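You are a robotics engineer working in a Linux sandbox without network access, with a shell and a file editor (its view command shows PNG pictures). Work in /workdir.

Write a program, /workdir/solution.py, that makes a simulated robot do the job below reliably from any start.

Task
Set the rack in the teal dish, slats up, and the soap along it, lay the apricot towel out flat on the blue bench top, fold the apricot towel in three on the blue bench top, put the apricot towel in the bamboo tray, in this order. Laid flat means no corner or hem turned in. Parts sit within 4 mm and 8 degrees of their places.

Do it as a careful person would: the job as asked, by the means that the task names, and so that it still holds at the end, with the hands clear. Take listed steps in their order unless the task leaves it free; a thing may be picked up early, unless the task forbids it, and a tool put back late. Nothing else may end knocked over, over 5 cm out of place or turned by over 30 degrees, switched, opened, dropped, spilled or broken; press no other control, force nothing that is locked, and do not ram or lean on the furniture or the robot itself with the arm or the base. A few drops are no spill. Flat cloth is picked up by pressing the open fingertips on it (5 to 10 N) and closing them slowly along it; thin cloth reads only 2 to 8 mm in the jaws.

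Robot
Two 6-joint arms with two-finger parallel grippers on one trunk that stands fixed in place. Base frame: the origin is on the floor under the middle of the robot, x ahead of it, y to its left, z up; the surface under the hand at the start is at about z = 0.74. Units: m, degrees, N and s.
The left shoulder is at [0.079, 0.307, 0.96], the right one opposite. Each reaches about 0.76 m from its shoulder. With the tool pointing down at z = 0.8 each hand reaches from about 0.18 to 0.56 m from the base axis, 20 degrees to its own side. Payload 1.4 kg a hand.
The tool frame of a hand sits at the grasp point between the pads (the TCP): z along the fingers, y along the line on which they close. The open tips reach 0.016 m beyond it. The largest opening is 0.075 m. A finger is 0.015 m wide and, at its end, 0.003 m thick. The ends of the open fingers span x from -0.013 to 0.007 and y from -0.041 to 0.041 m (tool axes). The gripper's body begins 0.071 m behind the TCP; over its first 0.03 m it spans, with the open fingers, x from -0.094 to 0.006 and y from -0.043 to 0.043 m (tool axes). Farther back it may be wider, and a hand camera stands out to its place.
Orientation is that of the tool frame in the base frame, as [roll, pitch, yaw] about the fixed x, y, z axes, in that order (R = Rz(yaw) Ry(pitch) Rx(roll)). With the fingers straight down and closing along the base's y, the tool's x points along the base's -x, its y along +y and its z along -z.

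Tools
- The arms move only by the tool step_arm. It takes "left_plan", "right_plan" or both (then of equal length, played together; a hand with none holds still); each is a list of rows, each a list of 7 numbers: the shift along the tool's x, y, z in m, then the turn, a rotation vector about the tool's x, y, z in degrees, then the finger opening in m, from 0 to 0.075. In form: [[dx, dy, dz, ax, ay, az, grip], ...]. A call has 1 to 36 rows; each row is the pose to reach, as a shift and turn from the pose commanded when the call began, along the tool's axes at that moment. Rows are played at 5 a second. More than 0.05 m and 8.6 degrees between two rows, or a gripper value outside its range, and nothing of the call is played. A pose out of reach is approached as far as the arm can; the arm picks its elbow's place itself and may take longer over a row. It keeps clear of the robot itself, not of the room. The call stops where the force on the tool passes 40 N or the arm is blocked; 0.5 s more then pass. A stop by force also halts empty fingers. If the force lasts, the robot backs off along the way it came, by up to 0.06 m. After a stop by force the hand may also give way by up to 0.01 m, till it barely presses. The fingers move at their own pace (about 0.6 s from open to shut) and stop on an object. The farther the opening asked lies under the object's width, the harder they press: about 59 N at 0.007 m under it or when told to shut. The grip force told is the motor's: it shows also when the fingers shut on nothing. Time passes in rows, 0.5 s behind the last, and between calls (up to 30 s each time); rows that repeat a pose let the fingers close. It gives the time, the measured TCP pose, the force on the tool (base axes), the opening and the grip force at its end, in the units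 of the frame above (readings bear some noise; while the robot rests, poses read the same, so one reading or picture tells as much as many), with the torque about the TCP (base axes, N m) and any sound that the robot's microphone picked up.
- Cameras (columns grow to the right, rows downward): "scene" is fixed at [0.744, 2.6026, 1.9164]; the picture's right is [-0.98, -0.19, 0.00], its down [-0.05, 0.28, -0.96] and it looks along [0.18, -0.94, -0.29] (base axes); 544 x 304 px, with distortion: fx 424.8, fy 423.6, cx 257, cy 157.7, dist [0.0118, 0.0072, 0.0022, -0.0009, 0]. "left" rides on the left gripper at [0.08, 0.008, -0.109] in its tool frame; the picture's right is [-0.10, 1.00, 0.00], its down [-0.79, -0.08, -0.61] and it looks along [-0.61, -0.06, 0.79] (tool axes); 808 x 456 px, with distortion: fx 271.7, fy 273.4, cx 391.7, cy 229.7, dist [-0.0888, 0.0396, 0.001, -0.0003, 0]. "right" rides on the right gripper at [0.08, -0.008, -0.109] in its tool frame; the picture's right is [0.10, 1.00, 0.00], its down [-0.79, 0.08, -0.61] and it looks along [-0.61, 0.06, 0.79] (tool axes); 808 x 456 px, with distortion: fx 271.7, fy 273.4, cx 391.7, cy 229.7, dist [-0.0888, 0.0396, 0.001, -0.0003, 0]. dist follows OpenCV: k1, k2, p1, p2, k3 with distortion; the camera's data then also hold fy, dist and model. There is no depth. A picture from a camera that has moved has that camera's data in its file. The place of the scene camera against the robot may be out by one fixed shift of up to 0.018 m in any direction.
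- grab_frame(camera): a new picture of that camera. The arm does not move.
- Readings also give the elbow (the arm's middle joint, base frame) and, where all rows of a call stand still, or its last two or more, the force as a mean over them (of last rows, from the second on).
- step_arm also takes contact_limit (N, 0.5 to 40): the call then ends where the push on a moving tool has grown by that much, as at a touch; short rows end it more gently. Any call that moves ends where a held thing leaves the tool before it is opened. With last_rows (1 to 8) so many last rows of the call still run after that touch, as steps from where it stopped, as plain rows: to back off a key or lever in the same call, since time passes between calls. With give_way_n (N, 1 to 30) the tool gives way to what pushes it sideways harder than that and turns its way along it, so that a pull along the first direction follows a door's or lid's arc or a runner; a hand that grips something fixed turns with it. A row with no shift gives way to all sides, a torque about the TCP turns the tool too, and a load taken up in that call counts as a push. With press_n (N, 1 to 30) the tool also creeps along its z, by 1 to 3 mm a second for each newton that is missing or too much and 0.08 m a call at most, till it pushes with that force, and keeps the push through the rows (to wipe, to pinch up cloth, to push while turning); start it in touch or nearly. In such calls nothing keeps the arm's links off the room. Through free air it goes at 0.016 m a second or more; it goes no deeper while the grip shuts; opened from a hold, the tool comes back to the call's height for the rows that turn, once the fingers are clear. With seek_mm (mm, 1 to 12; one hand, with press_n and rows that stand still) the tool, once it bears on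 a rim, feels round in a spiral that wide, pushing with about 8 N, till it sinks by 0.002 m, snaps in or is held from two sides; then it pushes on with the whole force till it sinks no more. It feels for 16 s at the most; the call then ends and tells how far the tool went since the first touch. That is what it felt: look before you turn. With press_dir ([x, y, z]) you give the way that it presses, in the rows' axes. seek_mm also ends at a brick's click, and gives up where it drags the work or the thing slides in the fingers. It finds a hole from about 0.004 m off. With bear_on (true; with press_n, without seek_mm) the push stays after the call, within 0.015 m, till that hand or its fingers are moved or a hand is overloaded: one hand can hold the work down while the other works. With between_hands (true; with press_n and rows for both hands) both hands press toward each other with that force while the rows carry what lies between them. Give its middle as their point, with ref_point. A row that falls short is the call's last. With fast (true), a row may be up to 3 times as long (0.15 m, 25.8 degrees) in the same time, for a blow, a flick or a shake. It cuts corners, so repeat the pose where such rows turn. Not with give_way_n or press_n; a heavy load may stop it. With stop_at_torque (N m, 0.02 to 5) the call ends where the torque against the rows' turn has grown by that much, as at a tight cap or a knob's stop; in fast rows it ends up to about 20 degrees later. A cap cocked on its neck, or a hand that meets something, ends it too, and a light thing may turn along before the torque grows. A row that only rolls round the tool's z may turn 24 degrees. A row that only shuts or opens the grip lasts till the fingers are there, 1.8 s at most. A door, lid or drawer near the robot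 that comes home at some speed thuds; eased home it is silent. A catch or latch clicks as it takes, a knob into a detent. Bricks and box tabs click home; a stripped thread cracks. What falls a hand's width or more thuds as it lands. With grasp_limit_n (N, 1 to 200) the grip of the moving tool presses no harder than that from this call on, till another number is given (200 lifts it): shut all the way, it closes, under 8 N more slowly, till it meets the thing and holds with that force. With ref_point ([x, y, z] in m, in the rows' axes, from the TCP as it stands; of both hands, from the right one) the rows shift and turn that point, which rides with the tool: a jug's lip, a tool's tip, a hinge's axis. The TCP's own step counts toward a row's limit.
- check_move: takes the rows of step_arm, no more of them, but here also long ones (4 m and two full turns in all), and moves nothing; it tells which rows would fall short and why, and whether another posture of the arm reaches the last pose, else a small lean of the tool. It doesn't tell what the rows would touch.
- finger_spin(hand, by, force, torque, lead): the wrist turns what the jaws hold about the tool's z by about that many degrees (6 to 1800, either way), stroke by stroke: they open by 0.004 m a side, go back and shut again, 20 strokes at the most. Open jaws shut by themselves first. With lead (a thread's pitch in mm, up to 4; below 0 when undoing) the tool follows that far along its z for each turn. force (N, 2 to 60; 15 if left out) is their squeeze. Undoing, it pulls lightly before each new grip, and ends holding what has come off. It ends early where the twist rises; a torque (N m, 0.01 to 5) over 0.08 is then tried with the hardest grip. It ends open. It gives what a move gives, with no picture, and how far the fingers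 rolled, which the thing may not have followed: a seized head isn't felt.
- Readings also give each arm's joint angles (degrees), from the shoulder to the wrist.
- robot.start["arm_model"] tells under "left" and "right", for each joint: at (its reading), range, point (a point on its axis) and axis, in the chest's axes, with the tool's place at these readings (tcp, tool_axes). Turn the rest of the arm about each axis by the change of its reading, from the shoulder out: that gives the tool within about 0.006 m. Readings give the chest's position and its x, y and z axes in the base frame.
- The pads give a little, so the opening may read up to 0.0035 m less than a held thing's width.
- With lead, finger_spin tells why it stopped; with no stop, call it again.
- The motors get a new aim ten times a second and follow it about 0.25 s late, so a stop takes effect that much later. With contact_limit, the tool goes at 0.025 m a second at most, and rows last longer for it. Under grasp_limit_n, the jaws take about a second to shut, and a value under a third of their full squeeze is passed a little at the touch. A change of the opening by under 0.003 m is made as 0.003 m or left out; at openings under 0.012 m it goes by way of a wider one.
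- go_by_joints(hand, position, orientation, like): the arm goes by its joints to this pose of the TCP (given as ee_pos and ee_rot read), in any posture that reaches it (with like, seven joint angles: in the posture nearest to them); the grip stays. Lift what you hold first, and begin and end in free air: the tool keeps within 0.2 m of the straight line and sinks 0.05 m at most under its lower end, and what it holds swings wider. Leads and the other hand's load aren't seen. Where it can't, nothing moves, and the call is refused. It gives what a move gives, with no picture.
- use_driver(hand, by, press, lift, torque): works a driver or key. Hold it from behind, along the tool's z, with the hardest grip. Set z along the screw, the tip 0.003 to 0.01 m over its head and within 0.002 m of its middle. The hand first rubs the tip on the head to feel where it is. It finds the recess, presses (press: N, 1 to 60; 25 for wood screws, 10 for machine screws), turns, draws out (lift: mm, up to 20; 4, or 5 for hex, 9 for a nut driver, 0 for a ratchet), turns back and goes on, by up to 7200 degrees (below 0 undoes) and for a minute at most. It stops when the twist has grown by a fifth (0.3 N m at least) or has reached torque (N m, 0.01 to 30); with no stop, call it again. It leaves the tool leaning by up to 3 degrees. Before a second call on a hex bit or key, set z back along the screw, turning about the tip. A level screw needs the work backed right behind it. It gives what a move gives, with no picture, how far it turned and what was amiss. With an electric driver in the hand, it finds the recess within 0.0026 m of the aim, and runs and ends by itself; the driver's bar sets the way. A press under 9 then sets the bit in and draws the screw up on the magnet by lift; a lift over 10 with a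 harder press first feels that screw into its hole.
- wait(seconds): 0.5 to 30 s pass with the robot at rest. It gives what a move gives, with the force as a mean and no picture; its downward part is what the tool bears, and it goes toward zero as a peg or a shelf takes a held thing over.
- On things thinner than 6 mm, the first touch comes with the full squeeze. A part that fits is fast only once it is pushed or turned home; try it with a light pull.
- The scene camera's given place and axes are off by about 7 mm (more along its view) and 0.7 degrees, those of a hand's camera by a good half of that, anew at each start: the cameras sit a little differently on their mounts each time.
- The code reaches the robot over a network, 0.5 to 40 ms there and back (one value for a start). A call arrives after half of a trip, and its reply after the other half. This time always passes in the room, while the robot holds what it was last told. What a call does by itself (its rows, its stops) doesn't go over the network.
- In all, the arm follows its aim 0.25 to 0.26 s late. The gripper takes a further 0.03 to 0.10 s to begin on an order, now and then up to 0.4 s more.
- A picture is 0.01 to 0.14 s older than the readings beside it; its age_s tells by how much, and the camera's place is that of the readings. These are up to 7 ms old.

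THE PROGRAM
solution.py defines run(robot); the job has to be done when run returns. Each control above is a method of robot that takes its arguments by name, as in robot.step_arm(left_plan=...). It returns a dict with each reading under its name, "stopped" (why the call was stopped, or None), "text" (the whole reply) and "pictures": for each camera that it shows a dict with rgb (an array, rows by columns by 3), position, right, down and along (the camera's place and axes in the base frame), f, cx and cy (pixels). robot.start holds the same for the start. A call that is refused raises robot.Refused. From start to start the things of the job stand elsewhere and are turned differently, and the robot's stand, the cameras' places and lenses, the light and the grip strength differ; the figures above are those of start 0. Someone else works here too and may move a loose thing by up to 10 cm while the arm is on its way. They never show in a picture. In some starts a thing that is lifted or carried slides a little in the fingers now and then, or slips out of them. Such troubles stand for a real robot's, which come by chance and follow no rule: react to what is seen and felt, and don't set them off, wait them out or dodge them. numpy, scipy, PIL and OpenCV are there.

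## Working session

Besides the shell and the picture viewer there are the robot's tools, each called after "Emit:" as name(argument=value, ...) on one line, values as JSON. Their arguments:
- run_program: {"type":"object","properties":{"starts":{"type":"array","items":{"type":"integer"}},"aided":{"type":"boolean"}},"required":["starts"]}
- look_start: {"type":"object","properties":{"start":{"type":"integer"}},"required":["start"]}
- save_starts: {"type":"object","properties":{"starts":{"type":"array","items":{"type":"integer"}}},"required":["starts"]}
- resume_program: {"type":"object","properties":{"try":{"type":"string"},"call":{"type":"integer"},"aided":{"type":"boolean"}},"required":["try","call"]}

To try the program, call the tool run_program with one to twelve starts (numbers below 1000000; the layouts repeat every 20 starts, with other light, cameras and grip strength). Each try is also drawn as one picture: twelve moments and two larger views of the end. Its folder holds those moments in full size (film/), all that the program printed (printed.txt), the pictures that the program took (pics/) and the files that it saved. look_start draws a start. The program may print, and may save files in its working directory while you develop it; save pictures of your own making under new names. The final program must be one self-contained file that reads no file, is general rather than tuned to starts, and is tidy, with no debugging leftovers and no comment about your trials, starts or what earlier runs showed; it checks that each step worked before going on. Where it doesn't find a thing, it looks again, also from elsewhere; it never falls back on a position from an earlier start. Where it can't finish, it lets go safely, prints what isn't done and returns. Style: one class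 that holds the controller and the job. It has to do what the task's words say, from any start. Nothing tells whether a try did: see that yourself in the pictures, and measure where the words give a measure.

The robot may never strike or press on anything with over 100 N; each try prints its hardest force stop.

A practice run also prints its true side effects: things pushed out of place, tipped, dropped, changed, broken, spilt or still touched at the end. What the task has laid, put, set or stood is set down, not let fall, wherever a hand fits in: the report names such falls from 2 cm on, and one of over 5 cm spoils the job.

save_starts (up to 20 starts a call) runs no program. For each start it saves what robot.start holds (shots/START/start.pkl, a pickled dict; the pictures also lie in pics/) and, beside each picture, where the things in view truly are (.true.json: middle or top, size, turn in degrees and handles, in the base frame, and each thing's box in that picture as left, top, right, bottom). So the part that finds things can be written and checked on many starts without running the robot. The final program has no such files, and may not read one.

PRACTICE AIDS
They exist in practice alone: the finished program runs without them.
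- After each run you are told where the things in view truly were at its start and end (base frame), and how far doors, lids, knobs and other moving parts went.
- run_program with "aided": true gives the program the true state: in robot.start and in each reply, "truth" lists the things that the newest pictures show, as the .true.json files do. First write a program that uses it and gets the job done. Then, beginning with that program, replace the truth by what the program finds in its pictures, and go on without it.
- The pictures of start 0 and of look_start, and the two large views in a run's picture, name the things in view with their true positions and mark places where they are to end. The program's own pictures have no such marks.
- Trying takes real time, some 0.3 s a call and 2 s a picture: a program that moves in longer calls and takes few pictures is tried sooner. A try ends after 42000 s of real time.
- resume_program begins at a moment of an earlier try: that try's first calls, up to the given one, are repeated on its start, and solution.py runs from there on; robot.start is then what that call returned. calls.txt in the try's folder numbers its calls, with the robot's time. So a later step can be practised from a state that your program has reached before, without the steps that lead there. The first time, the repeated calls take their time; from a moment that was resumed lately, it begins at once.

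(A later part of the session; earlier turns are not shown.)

```bash
cd /workdir/dev; cat part3_parts.py; cat dry.py lay.py guard.py ed.py
```

```text
    # ------------------------------------------------------------------ finding things

    def survey(self):
        """Look over the bench from several postures, so that both arms are modelled."""
        for x, y, z, yaw in ((0.32, 0.22, 0.99, -10), (0.42, 0.27, 0.97, -75), (0.36, 0.16, 0.92, 20)):
            self.follow({hand: [(np.array([x, 0.04 + y * SIDE[hand], z]), facing(yaw * SIDE[hand]), OPEN)]
                         for hand in HANDS}, hold=1)
            for hand in HANDS:
                self.look(hand)

    def park(self, hands):
        """Take hands up and out of the way."""
        hands = [hand for hand in hands if np.linalg.norm(self.pose(hand)[0] - self.rest_pose(hand)[0]) > 0.03]
        if hands:
            self.rise(hands, 0.12)
            self.follow({hand: [(*self.rest_pose(hand), None)] for hand in hands})

    def lookouts(self, first):
        """Pictures of the bench from one place after another, beginning with the given hand."""
        for x, y, z, yaw, tilt in ((0.33, 0.13, 0.95, -10, 0), (0.42, 0.3, 0.98, -60, 10), (0.3, 0.3, 0.99, 15, 5),
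                                   (0.5, 0.1, 0.98, -25, 25), (0.26, 0.05, 0.93, -30, 0), (0.55, 0.35, 0.98, 10, 25)):
            for hand in (first, OTHER[first]):
                self.park([OTHER[hand]])
                self.rise([hand], 0.12)
                self.move(hand, np.array([x, y * SIDE[hand], z]), facing(yaw * SIDE[hand], tilt), hold=1)
                yield self.look(hand)

    def find(self, name, hand):
        """Look from place to place until a thing that stands on the bench is seen."""
        if not any(name in view.seen for view in self.lookouts(hand)):
            raise RuntimeError(f"the {name} is not to be seen")

    # ------------------------------------------------------------------ rack and soap

    def place_of(self, name):
        """Where a part belongs."""
        place, axes = self.thing("dish")
        return at(place + axes @ self.rack_offset * (0.7 if name == "soap" else 0.0), SEAT[name]), axes

    @staticmethod
    def grasp_pose(pose, flip, tilt, above=0.0):
        """TCP pose for taking a part by its long sides."""
        axes = facing(heading(pose[1][:, 0]) + flip, tilt)
        return pose[0] + [0, 0, GRASP_HEIGHT + above] - axes @ TIP, axes

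    def plan_carry(self, source, target, hands=HANDS):
        """The hand, the flips at both ends and the tilt that best reach both poses, or None."""
        options = []
        for hand in hands:
            for tilt in (0, 8, -8, 16, 24, 32):
                ends = [max((min(self.slack(hand, *self.grasp_pose(pose, flip, tilt, above)) for above in (0.0, 0.06)), flip)
                            for flip in (0, 180)) for pose in (source, target)]
                room = min(ends[0][0], ends[1][0])
                if room > 3:
                    options.append((min(room, 18) - 0.3 * abs(tilt), hand, ends[0][1], ends[1][1], tilt))
        return max(options)[1:] if options else None

    def distance(self, name, points):
        """How far points lie outside a thing, seen from above."""
        place, axes = self.thing(name)
        beyond = np.abs((points - place) @ axes)[..., :2] - np.array(SIZE[name][:2]) / 2
        return np.linalg.norm(np.maximum(beyond, 0), axis=-1) + np.minimum(beyond.max(-1), 0)

    def room_for_part(self, spot, source):
        """Whether a part that comes from source can be set down at a spot."""
        return self.distance("bench", spot) < -0.06 and all(
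            self.distance(name, spot) > 0.07 or np.linalg.norm(self.thing(name)[0] - source) < 0.01 for name in self.on_bench)

    def halfway(self, source, target):
        """A free spot on the bench from which a part can be carried on, where no single carry does it."""
        near = self.thing("bench")[0][0] - SIZE["bench"][0] / 2
        spots = [(at((x, y), 0.0), rot(2, yaw)) for x in np.arange(near + 0.07, 0.62, 0.03)
                 for y in self.thing("bench")[0][1] + np.arange(-0.2, 0.16, 0.03) for yaw in (0, 45, 90, 135)]
        for spot in sorted(spots, key=lambda spot: np.linalg.norm(spot[0] - [0.4, 0.0, TOP])):
            if self.room_for_part(spot[0], source[0]) and self.plan_carry(source, spot) and self.plan_carry(spot, target):
                return spot
        raise RuntimeError("a part is out of reach")

    def part_seen(self, view, name):
        """A part's pose in the picture: on the bench, or in or on the dish."""
        if name in view.seen:
            return self.thing(name)
        beside = view.mask["bench"] | view.mask["dish"] | (view.mask["wood"] & (name == "soap"))
        match = self.track(view, name, self.place_of(name), [12, 12, 4, 8, 8, 8], beside, margin=24)
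        if match is None or match.agreeing < 0.75 * len(match.rays):
            match = self.search(view, name, SEAT[name], beside) or match
        if match is None or match.doubt[:2].max() > 2.5:
            return None
        return match.pose

    def pick(self, name, source, target):
        """Take a part up. Returns (hand, the part's pose in the tool frame), or None with empty hands."""
        opening = SIZE[name][1] + 0.016
        for _ in range(6):
            plan = self.plan_carry(source, target) or self.plan_carry(source, self.halfway(source, target))
            hand, flip, _, tilt = plan
            hover = self.grasp_pose(source, flip, tilt, 0.035)
            self.park([OTHER[hand]])
            if np.linalg.norm(self.pose(hand)[0] - hover[0]) > 0.02 or np.linalg.norm(turn_of(hover[1] @ self.pose(hand)[1].T)) > 12:
                self.rise([hand], 0.08)
                self.move(hand, hover[0] + [0, 0, 0.04], hover[1], opening)
            self.move(hand, *hover, opening, pace=0.025, hold=1)
            seen = self.part_seen(self.look(hand), name)
            if seen is None:
                return None
            twist = wrap(heading(seen[1][:, 0]) - heading(source[1][:, 0]), 180)
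            near = np.linalg.norm(seen[0] - source[0]) < 0.008 and abs(twist) < 8
            source = seen[0], rot(2, heading(source[1][:, 0]) + twist)
            if near:
                break
        else:
            return None
        grasp = self.grasp_pose(source, flip, tilt)
        self.settle(hand, *self.grasp_pose(source, flip, tilt, 0.016), 0.002, 3)
        if not self.move(hand, *grasp, pace=0.006, contact_limit=8):
            self.settle(hand, *grasp, 0.0008, 4)
        if abs(self.pose(hand)[0][2] - grasp[0][2]) < 0.003:
            self.set_grip([hand], 0.0, 6, grasp_limit_n=25)
            place, axes = self.pose(hand)
            inside = axes.T @ (source[0] + [0, 0, 0.012] - place) * [1, 0, 1] - axes.T @ [0, 0, 0.012]
            if self.holds(hand, name):
                self.on_bench.discard(name)
                self.move(hand, place + [0, 0, TOP + CARRY_HEIGHT - source[0][2]], axes)
                return hand, (inside, grasp[1].T @ source[1])
        self.set_grip([hand], OPEN, 3)
        self.rise([hand], 0.08)
        return None

    def holds(self, hand, name):
        return -0.007 < self.width(hand) - SIZE[name][1] < 0.006

    def held_pose(self, view, name, held):
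        """A held part's pose in the tool frame, corrected by the picture."""
        place, axes = view.tool
        beside = view.mask["bench"] | view.mask["dish"] | (view.mask["wood"] & (name == "soap"))
        match = self.track(view, name, (place + axes @ held[0], axes @ held[1]), [10, 2, 3, 1.5, 6, 2], beside, margin=30)
        return held if match is None else (axes.T @ (match.pose[0] - place), axes.T @ match.pose[1])

    def carry_pose(self, hand, held, target, above):
        """TCP pose that has the held part level, that high over the target."""
        poses = []
        for flip in (0, 180):
            axes = target[1] @ rot(2, flip) @ held[1].T
            poses.append((target[0] + [0, 0, above] - axes @ held[0], axes))
        return max(poses, key=lambda pose: self.slack(hand, *pose))

    def put(self, hand, name, held, spot=None):
        """Carry the held part to its place, or to a spot on the bench, and set it down."""
        clear, low = (0.018 if name == "rack" else 0.01), 0.0015
        above, trims = clear, 0
        for attempt in range(14):
            target = spot or self.place_of(name)
            far = np.linalg.norm((self.tip(hand) - target[0])[:2]) > 0.018
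            if far:
                above = clear
            goal = self.carry_pose(hand, held, target, TOP + CARRY_HEIGHT - target[0][2] if far else above)
            if self.slack(hand, *goal) < 0 and not spot:
                spot = self.halfway_in_hand(hand, held)
                continue
            if far:
                self.rise([hand], CARRY_HEIGHT + GRASP_HEIGHT)
                self.move(hand, *goal, pace=0.025, hold=1)
            else:
                self.settle(hand, *goal, *((0.0015, 2) if above == clear else (0.0008, 4)))
            if not self.holds(hand, name):
                break
            view = self.look(hand)
            held = self.held_pose(view, name, held)
            if not spot and "dish" not in view.seen:
                self.rise([hand], 0.09 + 0.005 * attempt)
                self.look(hand)
                above = clear
                continue
            target = spot or self.place_of(name)
            off = self.carry_pose(hand, held, target, above)[0] - self.pose(hand)[0]
            if far or np.linalg.norm(off) > (0.004 if above == clear else 0.006):
                above = clear
            elif above == clear:
                self.settle(hand, *self.carry_pose(hand, held, target, clear - 0.003), 0.001, 4)
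                self.settle(hand, *self.carry_pose(hand, held, target, 0.005), 0.0012, 2)
                if self.pose(hand)[0][2] < self.carry_pose(hand, held, target, 0.009)[0][2]:
                    above = low
            elif np.hypot(*off[:2]) < 0.0012 + 0.0003 * trims:
                break
            else:
                trims += 1
        else:
            self.move(hand, self.pose(hand)[0] - [0, 0, self.tip(hand)[2] - TOP - GRASP_HEIGHT], contact_limit=4)
        self.set_grip([hand], SIZE[name][1] + 0.01, 3)
        place = self.pose(hand)[0]
        self.follow({hand: [(place + [0, 0, 0.02], None, None), (place + [0, 0, 0.045], None, OPEN)]}, pace=0.012, hold=2)

    def halfway_in_hand(self, hand, held):
        """A free spot on the bench that the hand reaches with the part as it holds it."""
        place, axes = self.pose(hand)
        spots = [(at(place + rot(2, a)[:, 0] * r, 0.0), rot(2, heading((axes @ held[1])[:, 0])))
                 for r in (0.0, 0.04, 0.08, 0.12, 0.16) for a in range(0, 360, 30)]
        for spot in spots:
            if self.room_for_part(spot[0], place) and self.slack(hand, *self.carry_pose(hand, held, spot, 0.02)) > 3:
                return spot
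        raise RuntimeError("no free spot for a part")

    def seat(self, name):
        """Bring a part to its place and check it there; again if it isn't well within the limits."""
        source, hand = (self.thing(name) if name in self.found else None), "right" if name == "rack" else "left"
        for attempt in range(8):
            if "dish" not in self.found:
                self.find("dish", hand)
            if source is None:
                source = next(filter(None, (self.part_seen(view, name) for view in self.lookouts(hand))), None)
            if source is None:
                raise RuntimeError(f"the {name} is not to be seen")
            taken = self.pick(name, source, self.place_of(name))
            if taken:
                hand, held = taken
                direct = self.slack(hand, *self.carry_pose(hand, held, self.place_of(name), 0.02)) > 0
                self.put(hand, name, held, None if direct else self.halfway(source, self.place_of(name)))
            view = self.look(hand)
            source = self.part_seen(view, name) if taken else None
            if source is None or "dish" not in view.seen:
                continue
            place, axes = self.place_of(name)
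            off = source[0] - place
            twist = wrap(heading(source[1][:, 0]) - heading(axes[:, 0]), 180)
            level = abs(off[2]) < 0.004 and source[1][2, 2] > np.cos(np.radians(5))
            if level and np.hypot(*off[:2]) < 0.0022 + 0.0003 * attempt and abs(twist) < 4.5:
                if name == "rack":
                    self.rack_offset = axes.T @ off * [1, 1, 0]
                return
        raise RuntimeError(f"the {name} would not sit in its place")
# kinematic dry run of an experiment: dry.py file layout
from lay import *
import guard,traceback,sys
def log(*a): print('  ',*a)
class D(BenchJob):
    worst=1
    def note(s,*a): print('  #',*a,[(s.tip(h)-[0,0,TOP]).round(3).tolist() for h in HANDS],[s.attitude(h,*s.pose(h)).round().tolist() for h in HANDS],'gap %.3f'%s.worst); s.worst=1
    def look(s,h): return None
    def step(s,**k):
        P={h:s.read_pose(h) for h in HANDS}; n=max(len(k.get(h+'_plan',[])) for h in HANDS)
        g=min(guard.gap(*[(P[h][0]+P[h][1]@k[h+'_plan'][i][:3],P[h][1]@turn(k[h+'_plan'][i][3:6])) if h+'_plan' in k else P[h] for h in HANDS]) for i in range(n))
        s.worst=min(s.worst,g); s.rows=getattr(s,'rows',0)+n+2.5
        if g<.012: print('   GUARD',round(g,3),[f.name for f in traceback.extract_stack()[-6:-2]])
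        for h in HANDS:
            if h+'_plan' in k:
                p0,r0=s.read_pose(h); worst=99; low=1
                for r in k[h+'_plan']:
                    p,R=p0+r0@r[:3],r0@turn(r[3:6]); q,st=s.inverse(h,p,R); worst=min(worst,(q-JOINT_LOW).min(),(JOINT_HIGH-q).min(),(FULL_STRETCH-st)*1e3)
                    c=p+R@CAMERA_BODY; low=min(low,c[2]-TOP-s.obstacle_height(c,.025))
                if worst<1: print('   SHORT',h,round(worst,1),q.round(),[f.name for f in traceback.extract_stack()[-6:-2]])
                if low<.025: print('   CAMERA',h,round(low,3),[f.name for f in traceback.extract_stack()[-6:-2]])
                if 'press_n' in k: p=p-[0,0,min(.03,s.tip(h)[2]-TOP-.003)]
                s.reading[h+'_ee_pos']=p; s.reading[h+'_ee_rot']=Rotation.from_matrix(R).as_euler('xyz',degrees=True); s.reading[h+'_gripper_width']=max(r[6],.003); s.lead[h]=np.zeros(6)
if __name__=='__main__':
    exec(open(sys.argv[1]).read()); snap=lambda J,h,t:J.note(t)
    J,T=layout(7,D); J.corners=lambda:np.array([[495,-174,748],[754,-189,743],[754,258,743],[506,256,744]])/1e3
    J.follow({h:[(*J.air_pose(h,at((.52,.04+.19*SIDE[h]),.02)),0.)] for h in HANDS}); main(J); print('sim',J.rows/5)
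from core import *
import glob,json,pickle
np.set_printoptions(precision=3,suppress=True,linewidth=200)
def layout(s,cls=BenchJob):
    T={}
    for f in glob.glob(f'/workdir/shots/{s}/**/*.true.json',recursive=True):
        d=json.load(open(f)); d=d if isinstance(d,list) else d.get('things',d)
        for t in d: T[t['name']]=t
    J=cls(SimpleNamespace(start=pickle.load(open(f'/workdir/shots/{s}/start.pkl','rb'))))
    for k,n in dict(dish='teal soap dish',tray=' tray',basket='basket',bench='bench',rack='rack',soap='guest soap').items():
        t=[v for m,v in T.items() if n in m]
        if t: c=t[0].get('centre') or t[0].get('top'); J.state[SLOT[k]]=c[0]*1e3,c[1]*1e3,t[0].get('yaw',0)+90*(k in('tray','bench'))
    if not J.state[SLOT['basket']].any(): J.state[SLOT['basket']]=[*T['apricot towel']['centre'][:2],0]*np.array([1e3,1e3,1]) if 'apricot towel' in T else (520,-290,0)
    return J,T
"""Offline model of the arm-to-arm guard (spheres), fitted to check_move data."""
import pickle,glob,re,sys,numpy as np,os
from core import *
def frames(hand,place,axes):
    q=BenchJob.inverse(hand,place,axes)[0]
    A=rot(2,-SIDE[hand]*q[0]); P=SHOULDER[hand]+A[:,0]*SHOULDER_OUT; F=[]
    for angle,link in ((q[1],(0,0,UPPER_ARM)),(q[2]-90,(FOREARM[0],0,FOREARM[1])),(q[3]-90,(0,0,-WRIST_DROP))):
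        A=A@rot(1,angle); P=P+A@link; F.append((P,A))
    A=A@rot(0,SIDE[hand]*(q[4]-90)); F.append((P,A)); F.append((place,axes))
    return np.array([f[0] for f in F]),np.array([f[1] for f in F])
# frame index, centre, radius
INIT=[(1,(0,0,0),.045),(1,(-.08,0,0),.04),(1,(-.16,0,0),.04),(2,(0,0,0),.04),(2,(0,0,.035),.04),(3,(-.044,0,0),.045),
      (4,(-.044,0,-.13),.045),(4,(-.044,.02,-.085),.04),(4,(-.044,-.02,-.085),.04),(4,(-.07,0,-.09),.035),(4,(-.015,0,-.04),.035),(4,(0,0,0),.025),(4,(.087,0,-.118),.04),(4,(.04,0,-.12),.025)]
IDX=np.array([i[0] for i in INIT]); X0=np.array([(*i[1],i[2]) for i in INIT])
def centres(P,A,X,side): return P[...,IDX,:]+np.einsum('...kij,kj->...ki',A[...,IDX,:,:],X[:,:3]*[1,side,1])
def gaps(FL,FR,X):
    a=centres(*FL,X,1); b=centres(*FR,X,-1)
    return np.linalg.norm(a[...,:,None,:]-b[...,None,:,:],axis=-1)-X[:,3][:,None]-X[:,3][None]
X=np.load('/workdir/dev/guard.npy') if os.path.exists('/workdir/dev/guard.npy') else X0
def gap(L,R,who=False):
    g=gaps(frames('left',*L[:2]),frames('right',*R[:2]),X)
    return (round(g.min(),3),np.unravel_index(g.argmin(),g.shape)) if who else g.min()
if __name__=='__main__':
    from scipy.optimize import least_squares
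    D=[d for f in glob.glob('/workdir/runs/023_*/guard.pkl') for d in pickle.load(open(f,'rb'))]
    L=[];R=[];K=[]
    for d in D:
        m=re.search(r'\(row (\d+): the arm would meet the other arm; short by ([\d.]+) m and ([\d.]+) deg',d['text'])
        if m and int(m.group(1))>2:
            i=int(m.group(1))-1; p,a=d['poses'][i]; s=min(.01,float(m.group(2)))
            L.append(frames('left',p+unit(d['way'])*s,a)); R.append(frames('right',*d['other'])); K.append(d['S'][i]+s)
    print(len(D),len(L),np.percentile(K,[0,10,50,90,100]))
    FL=(np.array([l[0] for l in L]),np.array([l[1] for l in L])); FR=(np.array([l[0] for l in R]),np.array([l[1] for l in R]))
    def res(x,k):
        X=x.reshape(-1,4); g=gaps(FL,FR,X).reshape(len(L),-1); m=g.min(1)
        return np.r_[m-np.log(np.exp(-k*(g-m[:,None])).sum(1))/k,.1*(x-X0.ravel())]
    x=X0.ravel().copy()
    for k in (200,600,3000):
        x=least_squares(res,x,args=(k,),loss='soft_l1',f_scale=.004,max_nfev=30).x; r=res(x,1e5)[:len(L)]; print(k,np.percentile(r,[1,10,50,90,99]).round(4))
    X=x.reshape(-1,4); np.save('guard.npy',X); print(X.round(3))
    g=gaps(FL,FR,X).reshape(len(L),-1).argmin(1); import collections; print(collections.Counter((int(i)//len(X),int(i)%len(X)) for i in g).most_common(15))
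import re
def sub(f,a,b):
    s=open(f).read(); assert s.count(a)==1,(f,a,s.count(a)); open(f,'w').write(s.replace(a,b))
def cut(f,name,new):
    s=open(f).read(); m=re.search(r'    (@staticmethod\n    )?def %s\(.*?(?=\n    (@staticmethod|def |# ---)|\Z)'%name,s,re.S); assert m,name
    open(f,'w').write(s[:m.start()]+new.strip('\n')+'\n'+s[m.end():])
```

```bash
cd /workdir/dev; cat part2_vision.py
```

```text
    # ------------------------------------------------------------------ pictures

    @staticmethod
    def picture_axes(picture):
        u, _, vt = np.linalg.svd(np.array([picture["right"], picture["down"], picture["along"]], float).T)
        return u @ vt

    @staticmethod
    def sample(image, pixels):
        pixels = np.asarray(pixels, np.float32)
        values = cv2.remap(image, pixels.reshape(len(pixels), -1, 2), None, cv2.INTER_LINEAR,
                           borderMode=cv2.BORDER_REPLICATE)
        return values.reshape(pixels.shape[:-1] + image.shape[2:])

    @staticmethod
    def rays(view, pixels):
        """Directions (x, y, 1) in the camera's frame, by the lens figures as told."""
        picture = view.picture
        if not len(pixels):
            return np.zeros((0, 3))
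        matrix = np.array([[picture["f"], 0, picture["cx"]], [0, picture["fy"], picture["cy"]], [0, 0, 1.0]])
        flat = cv2.undistortPointsIter(np.asarray(pixels, float).reshape(-1, 1, 2), matrix,
                                       np.asarray(picture["dist"], float), None, None, (3, 25, 1e-6)).reshape(-1, 2)
        return np.c_[flat, np.ones(len(flat))]

    def aim(self, view, arm, play):
        """Set the view's tool and camera pose and lens correction from an arm model."""
        shift, axes = self.mount[view.hand]
        view.tool = self.forward(view.hand, view.q + arm[:6] + play)
        view.place = view.tool[0] + view.tool[1] @ (shift + arm[6:9] / 1000)
        view.axes = view.tool[1] @ axes @ turn(arm[9:12])
        view.scale = np.array([1 + arm[12] / 100] * 2 + [1.0])
        view.shift = np.r_[arm[13:15] / view.picture["f"], 0.0]

    @staticmethod
    def project(view, points):
        """Pixels of points in the base frame; points out of view land far outside the picture."""
        picture = view.picture
        local = (np.atleast_2d(points) - view.place) @ view.axes
        depth = np.maximum(local[:, 2], 0.4 * np.hypot(local[:, 0], local[:, 1]) + 1e-6)
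        x, y, _ = ((local / depth[:, None] - view.shift) / view.scale).T
        k1, k2, p1, p2, k3 = picture["dist"]
        r2 = x * x + y * y
        radial = 1 + r2 * (k1 + r2 * (k2 + r2 * k3))
        return np.c_[picture["f"] * (x * radial + 2 * p1 * x * y + p2 * (r2 + 2 * x * x)) + picture["cx"],
                     picture["fy"] * (y * radial + p1 * (r2 + 2 * y * y) + 2 * p2 * x * y) + picture["cy"]]

    def cast(self, view, pixels, height=0.0):
        """Where pixels meet the level at a height over the bench top."""
        way = (self.rays(view, pixels) * view.scale + view.shift) @ view.axes.T
        return view.place + way * ((TOP + height - view.place[2]) / np.minimum(way[:, 2], -1e-3))[:, None]

    def over_bench(self, points, margin=0.0):
        place, axes = self.thing("bench")
        return (np.abs((np.atleast_2d(points) - place) @ axes)[:, :2] < np.array(SIZE["bench"][:2]) / 2 + margin).all(1)

    def sort_colours(self, view):
        """Take the picture's colours relative to the bench's, and mark what has which colour."""
        smooth = cv2.GaussianBlur(view.picture["rgb"].astype(np.float32), (0, 0), 0.8) + 6.0
        rows, columns = np.indices(smooth.shape[:2], dtype=np.float32)
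        outward = ((columns - view.picture["cx"]) ** 2 + (rows - view.picture["cy"]) ** 2) / 400.0 ** 2
        grid = np.s_[4::8, 4::8]
        ground = self.cast(view, np.c_[columns[grid].ravel(), rows[grid].ravel()])
        if "bench" in self.found:
            inner = self.over_bench(ground, -0.03)
        else:
            inner = (np.abs(ground[:, 0] - 0.58) < 0.22) & (np.abs(ground[:, 1] - 0.1) < 0.4)
        logs, far = np.log(smooth[grid].reshape(-1, 3)), outward[grid].ravel()
        tint = logs[:, [0, 2]] - logs[:, 1:2]
        colour = self.bench_colour.get(view.hand)
        level = np.log(150.0)
        if inner.sum() > 30:
            inner &= (logs[:, 1] > np.percentile(logs[inner, 1], 90) - 0.7)
            clipped = logs.max(1) > np.log(252.0)
            if colour is None:
                colour = np.array([np.median(tint[inner & ~clipped if (inner & ~clipped).sum() > 30 else inner], axis=0), [0.0, 0.0]])
            basis = np.c_[np.ones(len(far)), far]
            for spread in (0.1, 0.07, 0.06):
                near = inner & (np.abs(tint - basis @ colour) < spread).all(1)
                unclipped = near & ~clipped
                a = basis[unclipped]
                colour = colour + np.linalg.solve(a.T @ a + 30 * np.eye(2), a.T @ (tint[unclipped] - a @ colour))
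            if near.sum() > 30:
                level = np.median(logs[near, 1])
                self.bench_colour[view.hand] = colour
        if colour is None:
            raise RuntimeError("the bench is not in view")
        tints = np.exp(colour[0] + outward[..., None] * colour[1]).astype(np.float32)
        view.relative = smooth / (np.float32(np.exp(level)) * np.dstack([tints[..., 0], np.ones_like(rows), tints[..., 1]]))
        r, g, b = np.moveaxis(view.relative, 2, 0)
        red, blue = np.log(r / g), np.log(b / g)
        glare = (smooth[..., 2] > 252) & (smooth[..., 0] < smooth[..., 1] + 2) & (smooth[..., 1] > 215)
        view.dark = view.relative.max(2) < 0.45
        view.mask = {
            "bench": ((red < 0.09) & (red > -0.15) & (np.abs(blue) < 0.09) & (g > 0.35)) | glare,
            "dish": (red < -0.17) & (blue < -0.02) & (g > 0.16),
            "soap": (red > 0.11) & (blue > -0.045) & (red + 2.2 * blue > 0.09) & (r > 0.5) & ~glare,
            "basket": (red > 0.0) & (red < 0.19) & (blue < -0.17) & (blue < -0.06 - red) & (g > 0.3),
            "wood": (red > 0.2) & (blue < -0.22) & (red < 0.3 - 0.35 * blue) & (red > -0.42 * blue) & (g > 0.25),
            "towel": (red > 0.42) & (blue < -0.27) & (red > 0.3 - 0.35 * blue) & (blue < -0.42 * red) & (r > 0.2),
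        }
        view.mask["wood or towel"] = (smooth[..., 0] > 256) & (blue < -0.2) & (red > 0.12)
        view.mask["basket"] &= ~view.mask["wood or towel"]
        view.mask["wood"] |= view.mask["wood or towel"]
        coarse = self.over_bench(ground).reshape(rows[grid].shape).astype(np.uint8)
        view.mask["basket"] &= cv2.resize(coarse, rows.shape[::-1], interpolation=cv2.INTER_NEAREST) > 0
        view.mask["rack"] = view.mask["tray"] = view.mask["wood"]
        view.contrast = {"bench": g + b - r, "dish": g - r, "soap": r + b - 2 * g, "rack": r - b, "tray": r - b,
                         "basket": g - b, "towel": r - b}

    def outline(self, view, name, region, beside):
        """Rays through the region's outline, at the places where the mask beside lies outside it."""
        contours, _ = cv2.findContours(region, cv2.RETR_EXTERNAL, cv2.CHAIN_APPROX_NONE)
        if not contours:
            return np.zeros((0, 3))
        pixels = np.vstack(contours)[:, 0].astype(np.float32)
        if name != "bench":
            filled = cv2.fillConvexPoly(np.zeros_like(region), cv2.convexHull(pixels.astype(np.int32)), 1)
            if name == "rack":
                core = cv2.erode(filled, np.ones((5, 5), np.uint8))
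                pixels = pixels[core[pixels[:, 1].astype(int), pixels[:, 0].astype(int)] == 0]
                region = filled
        pixels = pixels[(pixels > 4).all(1) & (pixels < np.array(region.shape[::-1]) - 5).all(1)]
        pixels = pixels[::6 if name in ("bench", "tray", "basket") else max(2, len(pixels) // 130)]
        if len(pixels) < 4:
            return np.zeros((0, 3))
        soft = cv2.blur(region.astype(np.float32), (7, 7))
        normal = np.stack([self.sample(soft, pixels - d) - self.sample(soft, pixels + d) for d in 2 * np.eye(2)], 1)
        normal /= np.linalg.norm(normal, axis=1, keepdims=True) + 1e-9
        steps = np.arange(-4.0, 4.1, 0.5)
        profile = self.sample(view.contrast[name], pixels[:, None] + normal[:, None] * steps[:, None])
        fall = profile[:, :-2] - profile[:, 2:]
        fall = np.maximum(fall - 0.45 * fall.max(1, keepdims=True), 0) + 1e-9
        if name == "dish":
            fall *= np.cumsum(fall[:, ::-1], 1)[:, ::-1] < 0.8 * fall.sum(1, keepdims=True) + fall
        offset = (fall * steps[1:-1]).sum(1) / fall.sum(1)
        keep = (np.abs(offset) < 2.9) & (self.sample(beside.astype(np.float32), pixels + 5 * normal) > 0.5)
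        return self.rays(view, (pixels + normal * offset[:, None])[keep])

    def fingertips(self, view):
        """Once for each hand: rays through both fingertips, with the points in the tool frame that they show."""
        opening, found, shifts = self.width(view.hand), [], []
        if opening < 0.06 or view.hand in self.tips_known:
            return []
        for side in (-1, 1):
            point = np.array([0.006, side * (opening / 2 + 0.0017), TIP[2]])
            u, v = self.project(view, view.tool[0] + view.tool[1] @ point)[0].round().astype(int)
            window = np.s_[v - 28:v + 36, u - 30:u + 30]
            patch = cv2.resize(view.relative[window].max(2), None, fx=4, fy=4)
            behind, finger = np.percentile(patch, 75), np.percentile(patch, 4)
            _, labels = cv2.connectedComponents((patch < (behind + finger) / 2).astype(np.uint8))
            if behind < 2 * finger or not labels[-1].any():
                continue
            ys, xs = np.nonzero(labels == np.bincount(labels[-1][labels[-1] > 0]).argmax())
            top = ys.min()
            if not 8 < top < len(patch) - 45 or not 11 < np.ptp(xs[ys == top + 40]) / 4 < 17:
                continue
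            pixel = [u - 30 + xs[ys == top + 8].mean() / 4 - 0.375, v - 28 + top / 4 - 0.5]
            if view.mask["bench"][int(pixel[1]) - 8:int(pixel[1]) - 4, int(pixel[0]) - 5:int(pixel[0]) + 6].all():
                found.append((self.rays(view, [pixel])[0], point))
                shifts.append(np.subtract(pixel, (u, v)))
        if len(found) < 2 or np.linalg.norm(shifts[0] - shifts[1]) > 10:
            return []
        self.tips_known.add(view.hand)
        return found

    # ------------------------------------------------------------------ fitting outlines

    def thing(self, name, values=None):
        """Pose of a thing that stands on the bench."""
        x, y, yaw = self.state[SLOT[name]] if values is None else values
        return np.array([x / 1000, y / 1000, TOP]), rot(2, yaw)

    @staticmethod
    def pair(view, name, pose, rays, gate):
        """Pair outline rays with the nearest edges of the thing's shape; drop those over gate pixels off."""
        local = (SHAPE[name] @ pose[1].T + pose[0] - view.place) @ view.axes
        true = rays * view.scale + view.shift
        if name == "bench":
            x, y, _ = (view.place - pose[0]) @ pose[1]
            near, right, left = (int(v) for v in (x > SHAPE[name][0, 0], y > SHAPE[name][0, 1], y < SHAPE[name][2, 1]))
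            edges = np.array([(near, 2 + near), (right, 4 + right), (2 + left, 6 + left), (5, 7)])
            a, b = local[edges[:, 0]], local[edges[:, 1]]
            normal = np.cross(a, b)
            off = np.abs(true @ normal.T) / np.hypot(normal[:, 0], normal[:, 1])
            off[(true @ np.cross(normal, a).T < 0) | (true @ np.cross(b, normal).T < 0)] = 9.0
            nearest, off = off.argmin(1), off.min(1)
        else:
            flat = local[:, :2] / np.maximum(local[:, 2:], 0.01)
            hull = cv2.convexHull(flat.astype(np.float32), returnPoints=False)[:, 0]
            edges = np.c_[hull, np.roll(hull, -1)]
            along = flat[edges[:, 1]] - flat[edges[:, 0]]
            normal = along[:, ::-1] * [1, -1] / (np.linalg.norm(along, axis=1, keepdims=True) + 1e-9)
            off = true[:, :2] @ normal.T - (normal * flat[edges[:, 0]]).sum(1)
            nearest, off = off.argmax(1), np.abs(off.max(1))
        keep = off * view.picture["f"] < gate
        return rays[keep], edges[nearest[keep]]

    @staticmethod
    def misfit(view, name, pose, rays, edges):
        """Pixel distances of paired rays from their edges."""
        local = (SHAPE[name] @ pose[1].T + pose[0] - view.place) @ view.axes
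        a, b = local[edges[:, 0]], local[edges[:, 1]]
        normal = a[:, [1, 2, 0]] * b[:, [2, 0, 1]] - a[:, [2, 0, 1]] * b[:, [1, 2, 0]]
        return ((normal * (rays * view.scale + view.shift)).sum(1) * view.picture["f"]
                / (np.hypot(normal[:, 0], normal[:, 1]) + 1e-12))

    def fit(self, view, name, rays, start, spread, gates=(60, 30, 15, 8, 5, 3, 3)):
        """Fit a thing's pose to its outline; spread: how far (mm, degrees) it may move along and about its axes."""
        spread = np.asarray(spread, float)
        free, change = np.flatnonzero(spread), np.zeros(6)

        def pose(c):
            return start[0] + start[1] @ c[:3] / 1000, start[1] @ turn(c[3:])

        information = np.diag(spread[free] ** -2.0)
        for gate in gates:
            paired = self.pair(view, name, pose(change), rays, gate)
            error = self.misfit(view, name, pose(change), *paired)
            slope = np.stack([(self.misfit(view, name, pose(change + 0.05 * np.eye(6)[i]), *paired) - error) / 0.05
                              for i in free], 1)
            weighted = slope.T / (4.0 + (6.0 * error / gate) ** 2)
            information = weighted @ slope + np.diag(spread[free] ** -2.0)
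            change[free] -= np.linalg.solve(information, weighted @ error + change[free] / spread[free] ** 2)
        doubt = np.zeros(6)
        doubt[free] = np.sqrt(np.diag(np.linalg.inv(information)))
        return SimpleNamespace(pose=pose(change), rays=rays, doubt=doubt,
                               agreeing=len(self.pair(view, name, pose(change), rays, 3.0)[0]))

    def patches(self, view, name):
        """The patches of a thing's colour that lie over the bench: (mask, middle, length, width)."""
        mask = cv2.morphologyEx(view.mask[name].astype(np.uint8), cv2.MORPH_OPEN, np.ones((2, 2), np.uint8))
        gap = {"rack": 7, "dish": 41, "basket": 41}.get(name, 1)
        joined = cv2.dilate(mask, np.ones((gap, gap), np.uint8))
        _, labels, stats, middles = cv2.connectedComponentsWithStats(joined)
        found = []
        for i in 1 + np.argsort(-stats[1:, 4])[:10]:
            region = ((labels == i) & (mask > 0)).astype(np.uint8)
            if region.sum() < 120 or not self.over_bench(self.cast(view, middles[i:i + 1], 0.02), 0.01)[0]:
                continue
            ground = self.cast(view, cv2.convexHull(cv2.findNonZero(region))[:, 0], 0.7 * SIZE[name][2])
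            middle, sides, _ = cv2.minAreaRect(ground[:, :2].astype(np.float32))
            found.append((region, np.array(middle), max(sides), min(sides)))
        return found

    def search(self, view, name, height=0.0, beside=None):
        """Find a thing that stands at a height over the bench, wherever it is in the picture."""
        length, width, _ = SIZE[name]
        best = None
        for region, middle, long_side, short_side in self.patches(view, name):
            if not (0.7 * length < long_side < 1.15 * length + 0.04 and 0.5 * width < short_side < 1.15 * width + 0.04):
                continue
            rays = self.outline(view, name, region, view.mask["bench"] if beside is None else beside)
            if len(rays) < 20:
                continue
            for yaw in (0, 45, 90, 135):
                match = self.fit(view, name, rays, (at(middle, height), rot(2, yaw)), [60, 60, 6, 0, 0, 40])
                sure = match.doubt[:2].max() < 3 and match.doubt[5] < 3
                if sure and match.agreeing > max(0.8 * len(rays), best.agreeing if best else 0):
                    best = match
        return best

    def track(self, view, name, pose, spread, beside=None, margin=14):
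        """Find a thing near where it is expected, also if only part of it shows."""
        hull = cv2.convexHull(self.project(view, SHAPE[name] @ pose[1].T + pose[0]).clip(-2000, 3000).astype(np.int32))
        near = cv2.fillConvexPoly(np.zeros(view.dark.shape, np.uint8), hull, 1)
        near = cv2.dilate(near, np.ones((2 * margin + 1,) * 2, np.uint8))
        region = cv2.morphologyEx(view.mask[name].astype(np.uint8) & near, cv2.MORPH_OPEN, np.ones((2, 2), np.uint8))
        if region.sum() < 100:
            return None
        rays = self.outline(view, name, region, view.mask["bench"] if beside is None else beside)
        if len(rays) < 15:
            return None
        match = self.fit(view, name, rays, pose, spread, (margin + 4, margin, 8, 5, 3, 3))
        return match if match.agreeing > max(14, 0.6 * len(rays)) else None

    def place_bench(self, view, rays):
        """A first guess of the bench's place, from its outline."""
        def score(x, y):
            pose = self.thing("bench", (x, y, 0.0))
            error = self.misfit(view, "bench", pose, *self.pair(view, "bench", pose, rays, 30))
            return (1 - (error / 30) ** 2).sum()

        guesses = [(x, y) for x in range(440, 801, 30) for y in range(-150, 401, 30)]
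        self.state[SLOT["bench"]] = (*max(guesses, key=lambda guess: score(*guess)), 0.0)
        self.found.add("bench")

    def adjust(self, view, seen, tips, gates):
        """One Kalman update of the arm model and the things' places; seen: {name: (rays, guessed place)}.

        Each picture has its own joint play, and each thing may have jumped since the last one.
        """
        loose = [name for name in seen if name != "bench"]
        play = slice(SLOTS, SLOTS + 6)
        jump = {name: slice(play.stop + 3 * i, play.stop + 3 * i + 3) for i, name in enumerate(loose)}
        prior = np.r_[self.state, np.zeros(6 + 3 * len(loose))]
        z = np.r_[view.state, view.play, np.zeros(3 * len(loose))]
        for name in loose:
            z[jump[name]] = seen[name][1] - z[SLOT[name]]
        jump_spread = {name: np.array([100.0, 100.0, 60.0]) for name in loose}
        known = np.linalg.inv(self.covariance)
        arm = SLOT[view.hand]

        def pose(v, name):
            return self.thing(name, v[SLOT[name]] + (v[jump[name]] if name in jump else 0.0))

        def errors(v, pairs):
            self.aim(view, v[arm], v[play])
            parts = [self.misfit(view, name, pose(v, name), *pairs[name]) for name in seen]
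            for ray, point in tips:
                local = (view.tool[0] + view.tool[1] @ point - view.place) @ view.axes
                parts.append((local / local[2] - ray * view.scale - view.shift)[:2] * view.picture["f"])
            return np.concatenate(parts)

        for count, gate in enumerate(gates):
            self.aim(view, z[arm], z[play])
            pairs = {name: self.pair(view, name, pose(z, name), seen[name][0], gate) for name in seen}
            error = errors(z, pairs)
            slope = np.zeros((len(error), len(z)))
            for i in np.r_[(arm, *(SLOT[name] for name in seen))]:
                slope[:, i] = (errors(z + 0.02 * (np.arange(len(z)) == i), pairs) - error) / 0.02
            slope[:, play] = slope[:, arm][:, :6]
            for name in loose:
                slope[:, jump[name]] = slope[:, SLOT[name]]
            noise = np.concatenate([np.full(len(pairs[name][0]), max(EDGE_NOISE[name], gate / 1.5)) for name in seen])
            weight = np.r_[noise ** -2.0 / (1 + (2.5 * error[:len(noise)] / gate) ** 2), np.full(2 * len(tips), 3.0)]
            belief = block_diag(known, np.diag(np.concatenate([JOINT_PLAY, *jump_spread.values()]) ** -2.0))
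            covariance = np.linalg.inv(belief + (slope.T * weight) @ slope)
            z = z - covariance @ (belief @ (z - prior) + (slope.T * weight) @ error)
            if count == len(gates) - 3:
                for name in loose:
                    doubt = covariance[jump[name], jump[name]] + np.eye(3)
                    if name in self.found and z[jump[name]] @ np.linalg.solve(doubt, z[jump[name]]) < 12:
                        jump_spread[name] = np.array([0.6, 0.6, 0.5])
        merge = np.eye(SLOTS, len(z))
        for name in loose:
            merge[SLOT[name], jump[name]] = np.eye(3)
        view.state, view.play = merge @ z, z[play]
        self.aim(view, z[arm], view.play)
        return merge @ covariance @ merge.T

    def look(self, hand):
        """Take a picture, refine the model with it and note which things it shows."""
        picture = self.robot.grab_frame(camera=hand)["pictures"][hand]
        shift, axes = self.mount[hand]
        tool_axes = self.picture_axes(picture) @ axes.T
        view = SimpleNamespace(hand=hand, picture=picture, play=np.zeros(6),
                               q=self.inverse(hand, picture["position"] - tool_axes @ shift, tool_axes)[0])
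        self.aim(view, self.state[SLOT[hand]], view.play)
        self.sort_colours(view)
        bench = cv2.morphologyEx(view.mask["bench"].astype(np.uint8), cv2.MORPH_OPEN, np.ones((3, 3), np.uint8))
        _, labels, stats, _ = cv2.connectedComponentsWithStats(bench)
        bench = ((stats[:, 4] > 1500)[labels] & (labels > 0)).astype(np.uint8)
        rays = self.outline(view, "bench", bench, ~(view.mask["towel"] | view.mask["wood"]))
        if "bench" not in self.found:
            self.place_bench(view, rays)
        seen, tips, view.state = {"bench": (rays, None)}, self.fingertips(view), self.state
        joints = np.arange(6) + SLOT[hand].start
        self.covariance[joints, joints] += (0.3 * JOINT_PLAY) ** 2
        rough = self.covariance[joints, joints].sum() > 5
        self.adjust(view, seen, tips, (45, 45, 30, 20, 12, 8, 5) if rough else (14, 9, 5))
        for name in sorted(self.on_bench):
            match = None
            if name in self.found:
                match = self.track(view, name, self.thing(name, view.state[SLOT[name]]), [12, 12, 2, 0, 0, 6])
            if match is None or match.agreeing < 0.8 * len(match.rays):
                match = self.search(view, name) or match
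            if match and unit(view.place - match.pose[0])[2] > 0.5:
                yaw, before = heading(match.pose[1][:, 0]), self.state[SLOT[name]][2]
                seen[name] = (match.rays, np.r_[match.pose[0][:2] * 1000, before + wrap(yaw - before, 90 if name == "basket" else 180)])
        self.covariance = self.adjust(view, seen, tips, (10, 6, 4, 3, 3))
        self.state, self.play[hand] = view.state, view.play
        self.found |= set(seen)
        view.seen, view.evidence = set(seen), seen
        return view
```

```bash
cd /workdir/runs; ls; cat 028_start147/log.txt | cut -c1-230
```

```text
002_start0
003_start0
004_start11
004_start12
004_start3
004_start9
005_start0
006_start0
006_start16
006_start8
007_start0
007_start1
008_start0
008_start16
008_start8
009_start0
009_start11
009_start2
009_start8
010_start11
010_start31
010_start51
010_start71
011_start51
012_start51
013_start0
013_start11
013_start16
013_start2
013_start6
013_start8
014_start0
014_start16
014_start22
014_start25
014_start46
014_start48
014_start63
014_start71
015_start0
015_start11
015_start16
015_start2
015_start6
015_start8
016_start2
017_start2
018_start6
019_start0
019_start1
019_start11
019_start15
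019_start16
019_start17
019_start2
019_start5
019_start6
019_start8
020_start102
020_start103
020_start106
020_start111
020_start115
020_start117
020_start80
020_start81
020_start85
020_start88
020_start93
020_start96
021_start120
021_start121
021_start122
021_start123
021_start144
021_start145
021_start146
021_start147
021_start168
021_start169
021_start170
021_start171
022_start0
022_start1
022_start2
023_start0
023_start1
023_start2
023_start3
024_start147
025_start147
026_start147
027_start147
028_start147
161 293.2 set_grip<let_go 3 L[0.532 0.226 0.008] w0.0502 F[-3.1, 0.4, -0.5] R[ 0.521 -0.145  0.011] w0.0495 F[0.7, -0.8, 0.1] 
162 295.5 play_rows<sweep<let_go 9 L[0.499 0.273 0.099] w0.0502 F[3.8, 0.2, 0.2] R[ 0.49  -0.195  0.107] w0.0495 F[3.9, 0.9, 0.4] 
  ## flat 162 [[495, -174, 8], [754, -189, 3], [754, 258, 3], [506, 256, 4]] 0.97
163 297.4 play_rows<move 7 R[ 0.42  -0.361  0.163] w0.0746 F[2.8, -0.5, 0.9] 
hem left 0.02 [37.946 23.222 19.546]
164 300.6 play_rows<hem 12 L[ 0.51  -0.156  0.031] w0.0459 F[3.9, -4.4, 0.2] 
165 301.5 play_rows<move<pinch 2 L[ 0.516 -0.159  0.014] w0.0459 F[-5.9, 6.4, 1.3] 
166 303.6 press<pinch<hem 8 L[ 0.524 -0.166  0.01 ] w0.0459 F[-0.9, -0.3, 5.6] 
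167 305.8 press<pinch<hem 8 L[ 0.526 -0.168  0.01 ] w0.0459 F[-0.5, 0.7, 6.5] 
168 307.5 press<pinch<hem 6 L[ 0.527 -0.171  0.01 ] w0.0040 F[4.5, -4.6, 5.8] 
169 308.6 play_rows<move<pinch 3 L[ 0.516 -0.162  0.012] w0.0036 F[0.8, 0.3, 1.5] 
170 309.5 play_rows<move 2 L[ 0.492 -0.159  0.013] w0.0036 F[5.7, -7.1, -0.9] 
171 311.4 play_rows<move 7 R[ 0.678 -0.3    0.159] w0.0746 F[-5.6, -0.4, -1.0] 
  ## stroke 172 pulled LA14 [[483, -153, 2], [713, -207, 3], [764, 239, 3], [498, 243, 3]] box [[469, -145], [713, -207], [764, 239], [498, 243]] top 21 0.95
hem right 0.024 [ 35.061 -12.231  -8.75 ]
173 313.1 play_rows<hem 5 R[ 0.695 -0.185  0.041] w0.0455 F[2.8, 0.5, -0.5] 
174 314.4 play_rows<move<pinch 3 R[ 0.689 -0.19   0.008] w0.0455 F[4.8, 0.5, 0.2] 
175 316.5 press<pinch<hem 8 R[ 0.69  -0.189  0.004] w0.0455 F[-0.5, 1.0, 7.0] 
176 318.7 press<pinch<hem 6 R[ 0.691 -0.184  0.007] w0.0026 F[0.7, 0.3, 6.4] 
177 319.8 play_rows<move<pinch 3 R[ 0.675 -0.188  0.008] w0.0026 F[-3.2, -1.2, 0.6] 
  ## stroke 178 both LA14 RB33 [[484, -153, 3], [685, -219, 3], [772, 220, 3], [507, 246, 3]] box [[470, -146], [685, -219], [772, 220], [507, 246]] top 21 0.93
half 0.09273461129530472
179 324.0 play_rows<sweep<go 18 L[ 0.511 -0.054  0.266] w0.0033 F[6.0, -4.7, 2.3] R[ 0.675 -0.135  0.28 ] w0.0026 F[-0.3, -0.2, -0.5] 
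  ## stroke 180 peeled LA25 RB41 [[499, -50, 244], [658, -151, 246], [786, 95, 3], [533, 157, 3]] box [[484, -39], [704, -148], [786, 95], [533, 157]] top 286 0.57
181 328.8 play_rows<sweep<go 21 L[0.615 0.118 0.496] w0.0033 F[-0.2, -3.5, 1.3] R[ 0.618 -0.05   0.499] w0.0026 F[4.9, 3.4, 3.5] 
  ## stroke 182 turned LA29 RB33 [[623, 124, 468], [614, -43, 467], [652, -93, 91], [705, 139, 92]] box [[584, -50], [652, -93], [705, 139], [627, 146]] top 502 0.13
183 331.6 play_rows<sweep<go 10 L[0.616 0.121 0.504] w0.0033 F[4.0, -5.0, 3.6] R[ 0.613 -0.049  0.505] w0.0026 F[5.4, 4.1, 3.3] 
  ## stroke 183 {'left': (40, -50, -8), 'right': (40, -70, 8)} 0.252 LA31 RB34 [[625, 127, 475], [608, -40, 472], [639, -84, 95], [660, 167, 97]] box [[579, -48], [639, -84], [660, 167], [617, 142]] top 509 0.1
184 334.1 play_rows<sweep<go 10 L[0.622 0.13  0.5  ] w0.0033 F[5.3, -4.5, 5.7] R[ 0.613 -0.046  0.502] w0.0026 F[5.0, 4.1, 1.4] 
  ## stroke 184 {'left': (40, -70, -8), 'right': (40, -100, 0)} 0.241 LA29 RB35 [[633, 141, 475], [606, -31, 471], [643, -79, 92], [665, 161, 88]] box [[581, -39], [641, -80], [665, 161], [625, 155]] top 512 0.08
185 337.4 play_rows<sweep<go 14 L[0.618 0.125 0.493] w0.0033 F[-3.4, -3.6, -3.8] R[ 0.613 -0.043  0.503] w0.0026 F[-1.3, 2.4, -2.4] 
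  ## stroke 185 {'left': (40, -20, -8), 'right': (40, -35, 8)} 0.248 LA30 RB32 [[623, 121, 463], [609, -46, 471], [631, -92, 95], [671, 152, 83]] box [[579, -44], [631, -92], [671, 152], [619, 147]] top 507 0.11
  ## stroke 185 wait LA30 RB32 [[623, 121, 463], [609, -46, 471], [631, -92, 95], [671, 152, 83]] box [[579, -44], [631, -92], [671, 152], [619, 147]] top 507 0.11
186 340.0 play_rows<sweep<go 10 L[0.661 0.127 0.476] w0.0033 F[-1.4, -4.7, 0.9] R[ 0.654 -0.048  0.485] w0.0026 F[2.5, 5.3, 1.1] 
  ## stroke 187 curtain LA30 RB33 [[671, 129, 447], [649, -43, 452], [665, -99, 79], [699, 143, 63]] box [[619, -46], [665, -99], [694, 154], [668, 153]] top 487 0.09
188 344.4 play_rows<sweep<go 18 L[0.53  0.128 0.319] w0.0033 F[-0.1, -4.4, 1.0] R[ 0.524 -0.045  0.323] w0.0026 F[4.5, 5.8, 0.5] 
  ## stroke 189 stroke LA27 RB36 [[526, 140, 295], [510, -38, 290], [647, -98, 3], [642, 162, 3]] box [[519, 153], [548, -106], [647, -98], [642, 162]] top 338 0.31
190 348.1 play_rows<sweep<go 16 L[0.647 0.136 0.16 ] w0.0033 F[1.0, -8.2, 2.0] R[ 0.644 -0.047  0.166] w0.0026 F[-4.1, 5.9, -3.0] 
  ## stroke 191 stroke LA21 RB39 [[643, 145, 141], [618, -36, 138], [646, -99, 3], [641, 162, 3]] box [[513, 155], [515, -109], [646, -99], [664, 162]] top 187 0.34
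192 351.3 play_rows<sweep<go 13 L[0.547 0.144 0.046] w0.0033 F[-4.7, -6.2, 1.1] R[ 0.55  -0.05   0.057] w0.0026 F[-2.5, 5.6, -1.0] 
  ## stroke 193 stroke LA19 RB40 [[542, 161, 37], [530, -33, 26], [646, -99, 3], [641, 162, 3]] box [[513, 155], [515, -109], [646, -99], [650, 155]] top 72 0.33
194 352.7 set_grip<let_go 3 L[0.542 0.192 0.04 ] w0.0353 F[-3.9, 1.5, 0.0] R[ 0.549 -0.083  0.049] w0.0356 F[0.0, 0.5, 0.2] 
195 355.2 play_rows<sweep<let_go 10 L[0.51  0.271 0.138] w0.0353 F[5.0, -0.2, 0.4] R[ 0.519 -0.052  0.146] w0.0356 F[3.9, 1.0, 0.7] 
  ## stroke 195 released [[508, 185, 3], [534, -42, 16], [646, -99, 3], [641, 162, 3]] box [[508, 185], [515, -109], [646, -99], [648, 158]] top 49 0.36
196 358.6 play_rows<views_of 14 L[0.485 0.153 0.198] w0.0749 F[4.2, -0.5, 1.0] R[ 0.489 -0.086  0.201] w0.0749 F[3.7, 1.2, 0.8] 
197 look left ['dish', 'rack', 'soap', 'tray']
198 look right ['dish', 'soap']
```

```bash
cd /workdir/dev; grep -n "on_bench" part*.py old*/part3* | cut -c1-170; cat /tmp/s4.py | head -60; ls /tmp/*.py; nproc; free -g | head -2
```

```text
part0_head.py:140:        self.on_bench = {"dish", "tray", "basket", "rack", "soap"}
part2_vision.py:362:        for name in sorted(self.on_bench):
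part3_parts.py:68:            self.distance(name, spot) > 0.07 or np.linalg.norm(self.thing(name)[0] - source) < 0.01 for name in self.on_bench)
part3_parts.py:123:                self.on_bench.discard(name)
part4_cloth.py:121:                self.on_bench.discard("basket")
part6_spread.py:266:            elif "basket" in self.on_bench:
part6_spread.py:268:                self.on_bench.discard("basket")
old/part3_parts.py:68:            self.distance(name, spot) > 0.07 or np.linalg.norm(self.thing(name)[0] - source) < 0.01 for name in self.on_bench)
old/part3_parts.py:123:                self.on_bench.discard(name)
old21/part3_parts.py:68:            self.distance(name, spot) > 0.07 or np.linalg.norm(self.thing(name)[0] - source) < 0.01 for name in self.on_bench)
old21/part3_parts.py:123:                self.on_bench.discard(name)
from lay import *
import guard
J,T=layout(7)
def nat(h,tip,yaw,t):
    e=rot(2,yaw)[:,0]; best=None
    for phi in np.arange(-30,125,3):
        R=turn(phi*e)@facing(yaw,t); p=tip-R@TIP; s=J.slack(h,p,R)
        c=min(s,6)*100-abs(phi)
        if best is None or c>best[0]: best=c,phi,s,p,R
    return best[1:]
for name,m,z,line in (('peel',(.6,-.08),.28,155),('a',(.6,-.02),.42,135),('top',(.58,.03),.48,100),('top',(.58,.03),.48,90),('far',(.66,.04),.44,90),('near',(.52,.04),.31,90),('far2',(.655,.04),.165,90),('end',(.54,.04),.05,90),
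     ('far',(.66,-.0),.44,105),('near',(.525,-.035),.31,105),('far2',(.655,.0),.165,105),('end',(.545,-.03),.05,105)):
  for t,dy in ((40,0),(40,15),(25,15),(10,15)):
    P={}
    for h in HANDS:
        tip=at(m,z)+SIDE[h]*.1*rot(2,line)[:,0]; P[h]=nat(h,tip,line-180+dy*(h=='right'),t if h=='right' else 30)
    print('%5s %3d t%d dy%2d'%(name,line,t,dy),*['%s phi %3d slack %3d q %s'%(h[0],P[h][0],P[h][1],J.inverse(h,*P[h][2:])[0][3:].round()) for h in HANDS],'gap %.3f'%guard.gap(P['left'][2:],P['right'][2:]))
/tmp/ed.py
/tmp/g1.py
/tmp/g2.py
/tmp/g3.py
/tmp/m.py
/tmp/p1.py
/tmp/p2.py
/tmp/p3.py
/tmp/part4_cloth.py
/tmp/part5_clothsight.py
/tmp/part6_spread.py
/tmp/part7_fold.py
/tmp/r.py
/tmp/r2.py
/tmp/reach.py
/tmp/s1.py
/tmp/s2.py
/tmp/s3.py
/tmp/s4.py
/tmp/s5.py
/tmp/t.py
/tmp/t2.py
/tmp/t3.py
/tmp/t4.py
/tmp/t5.py
/tmp/t6.py
/tmp/t7.py
/tmp/t8.py
/tmp/tab.py
2
               total        used        free      shared  buff/cache   available
Mem:               3           0           3           0           0           3
```

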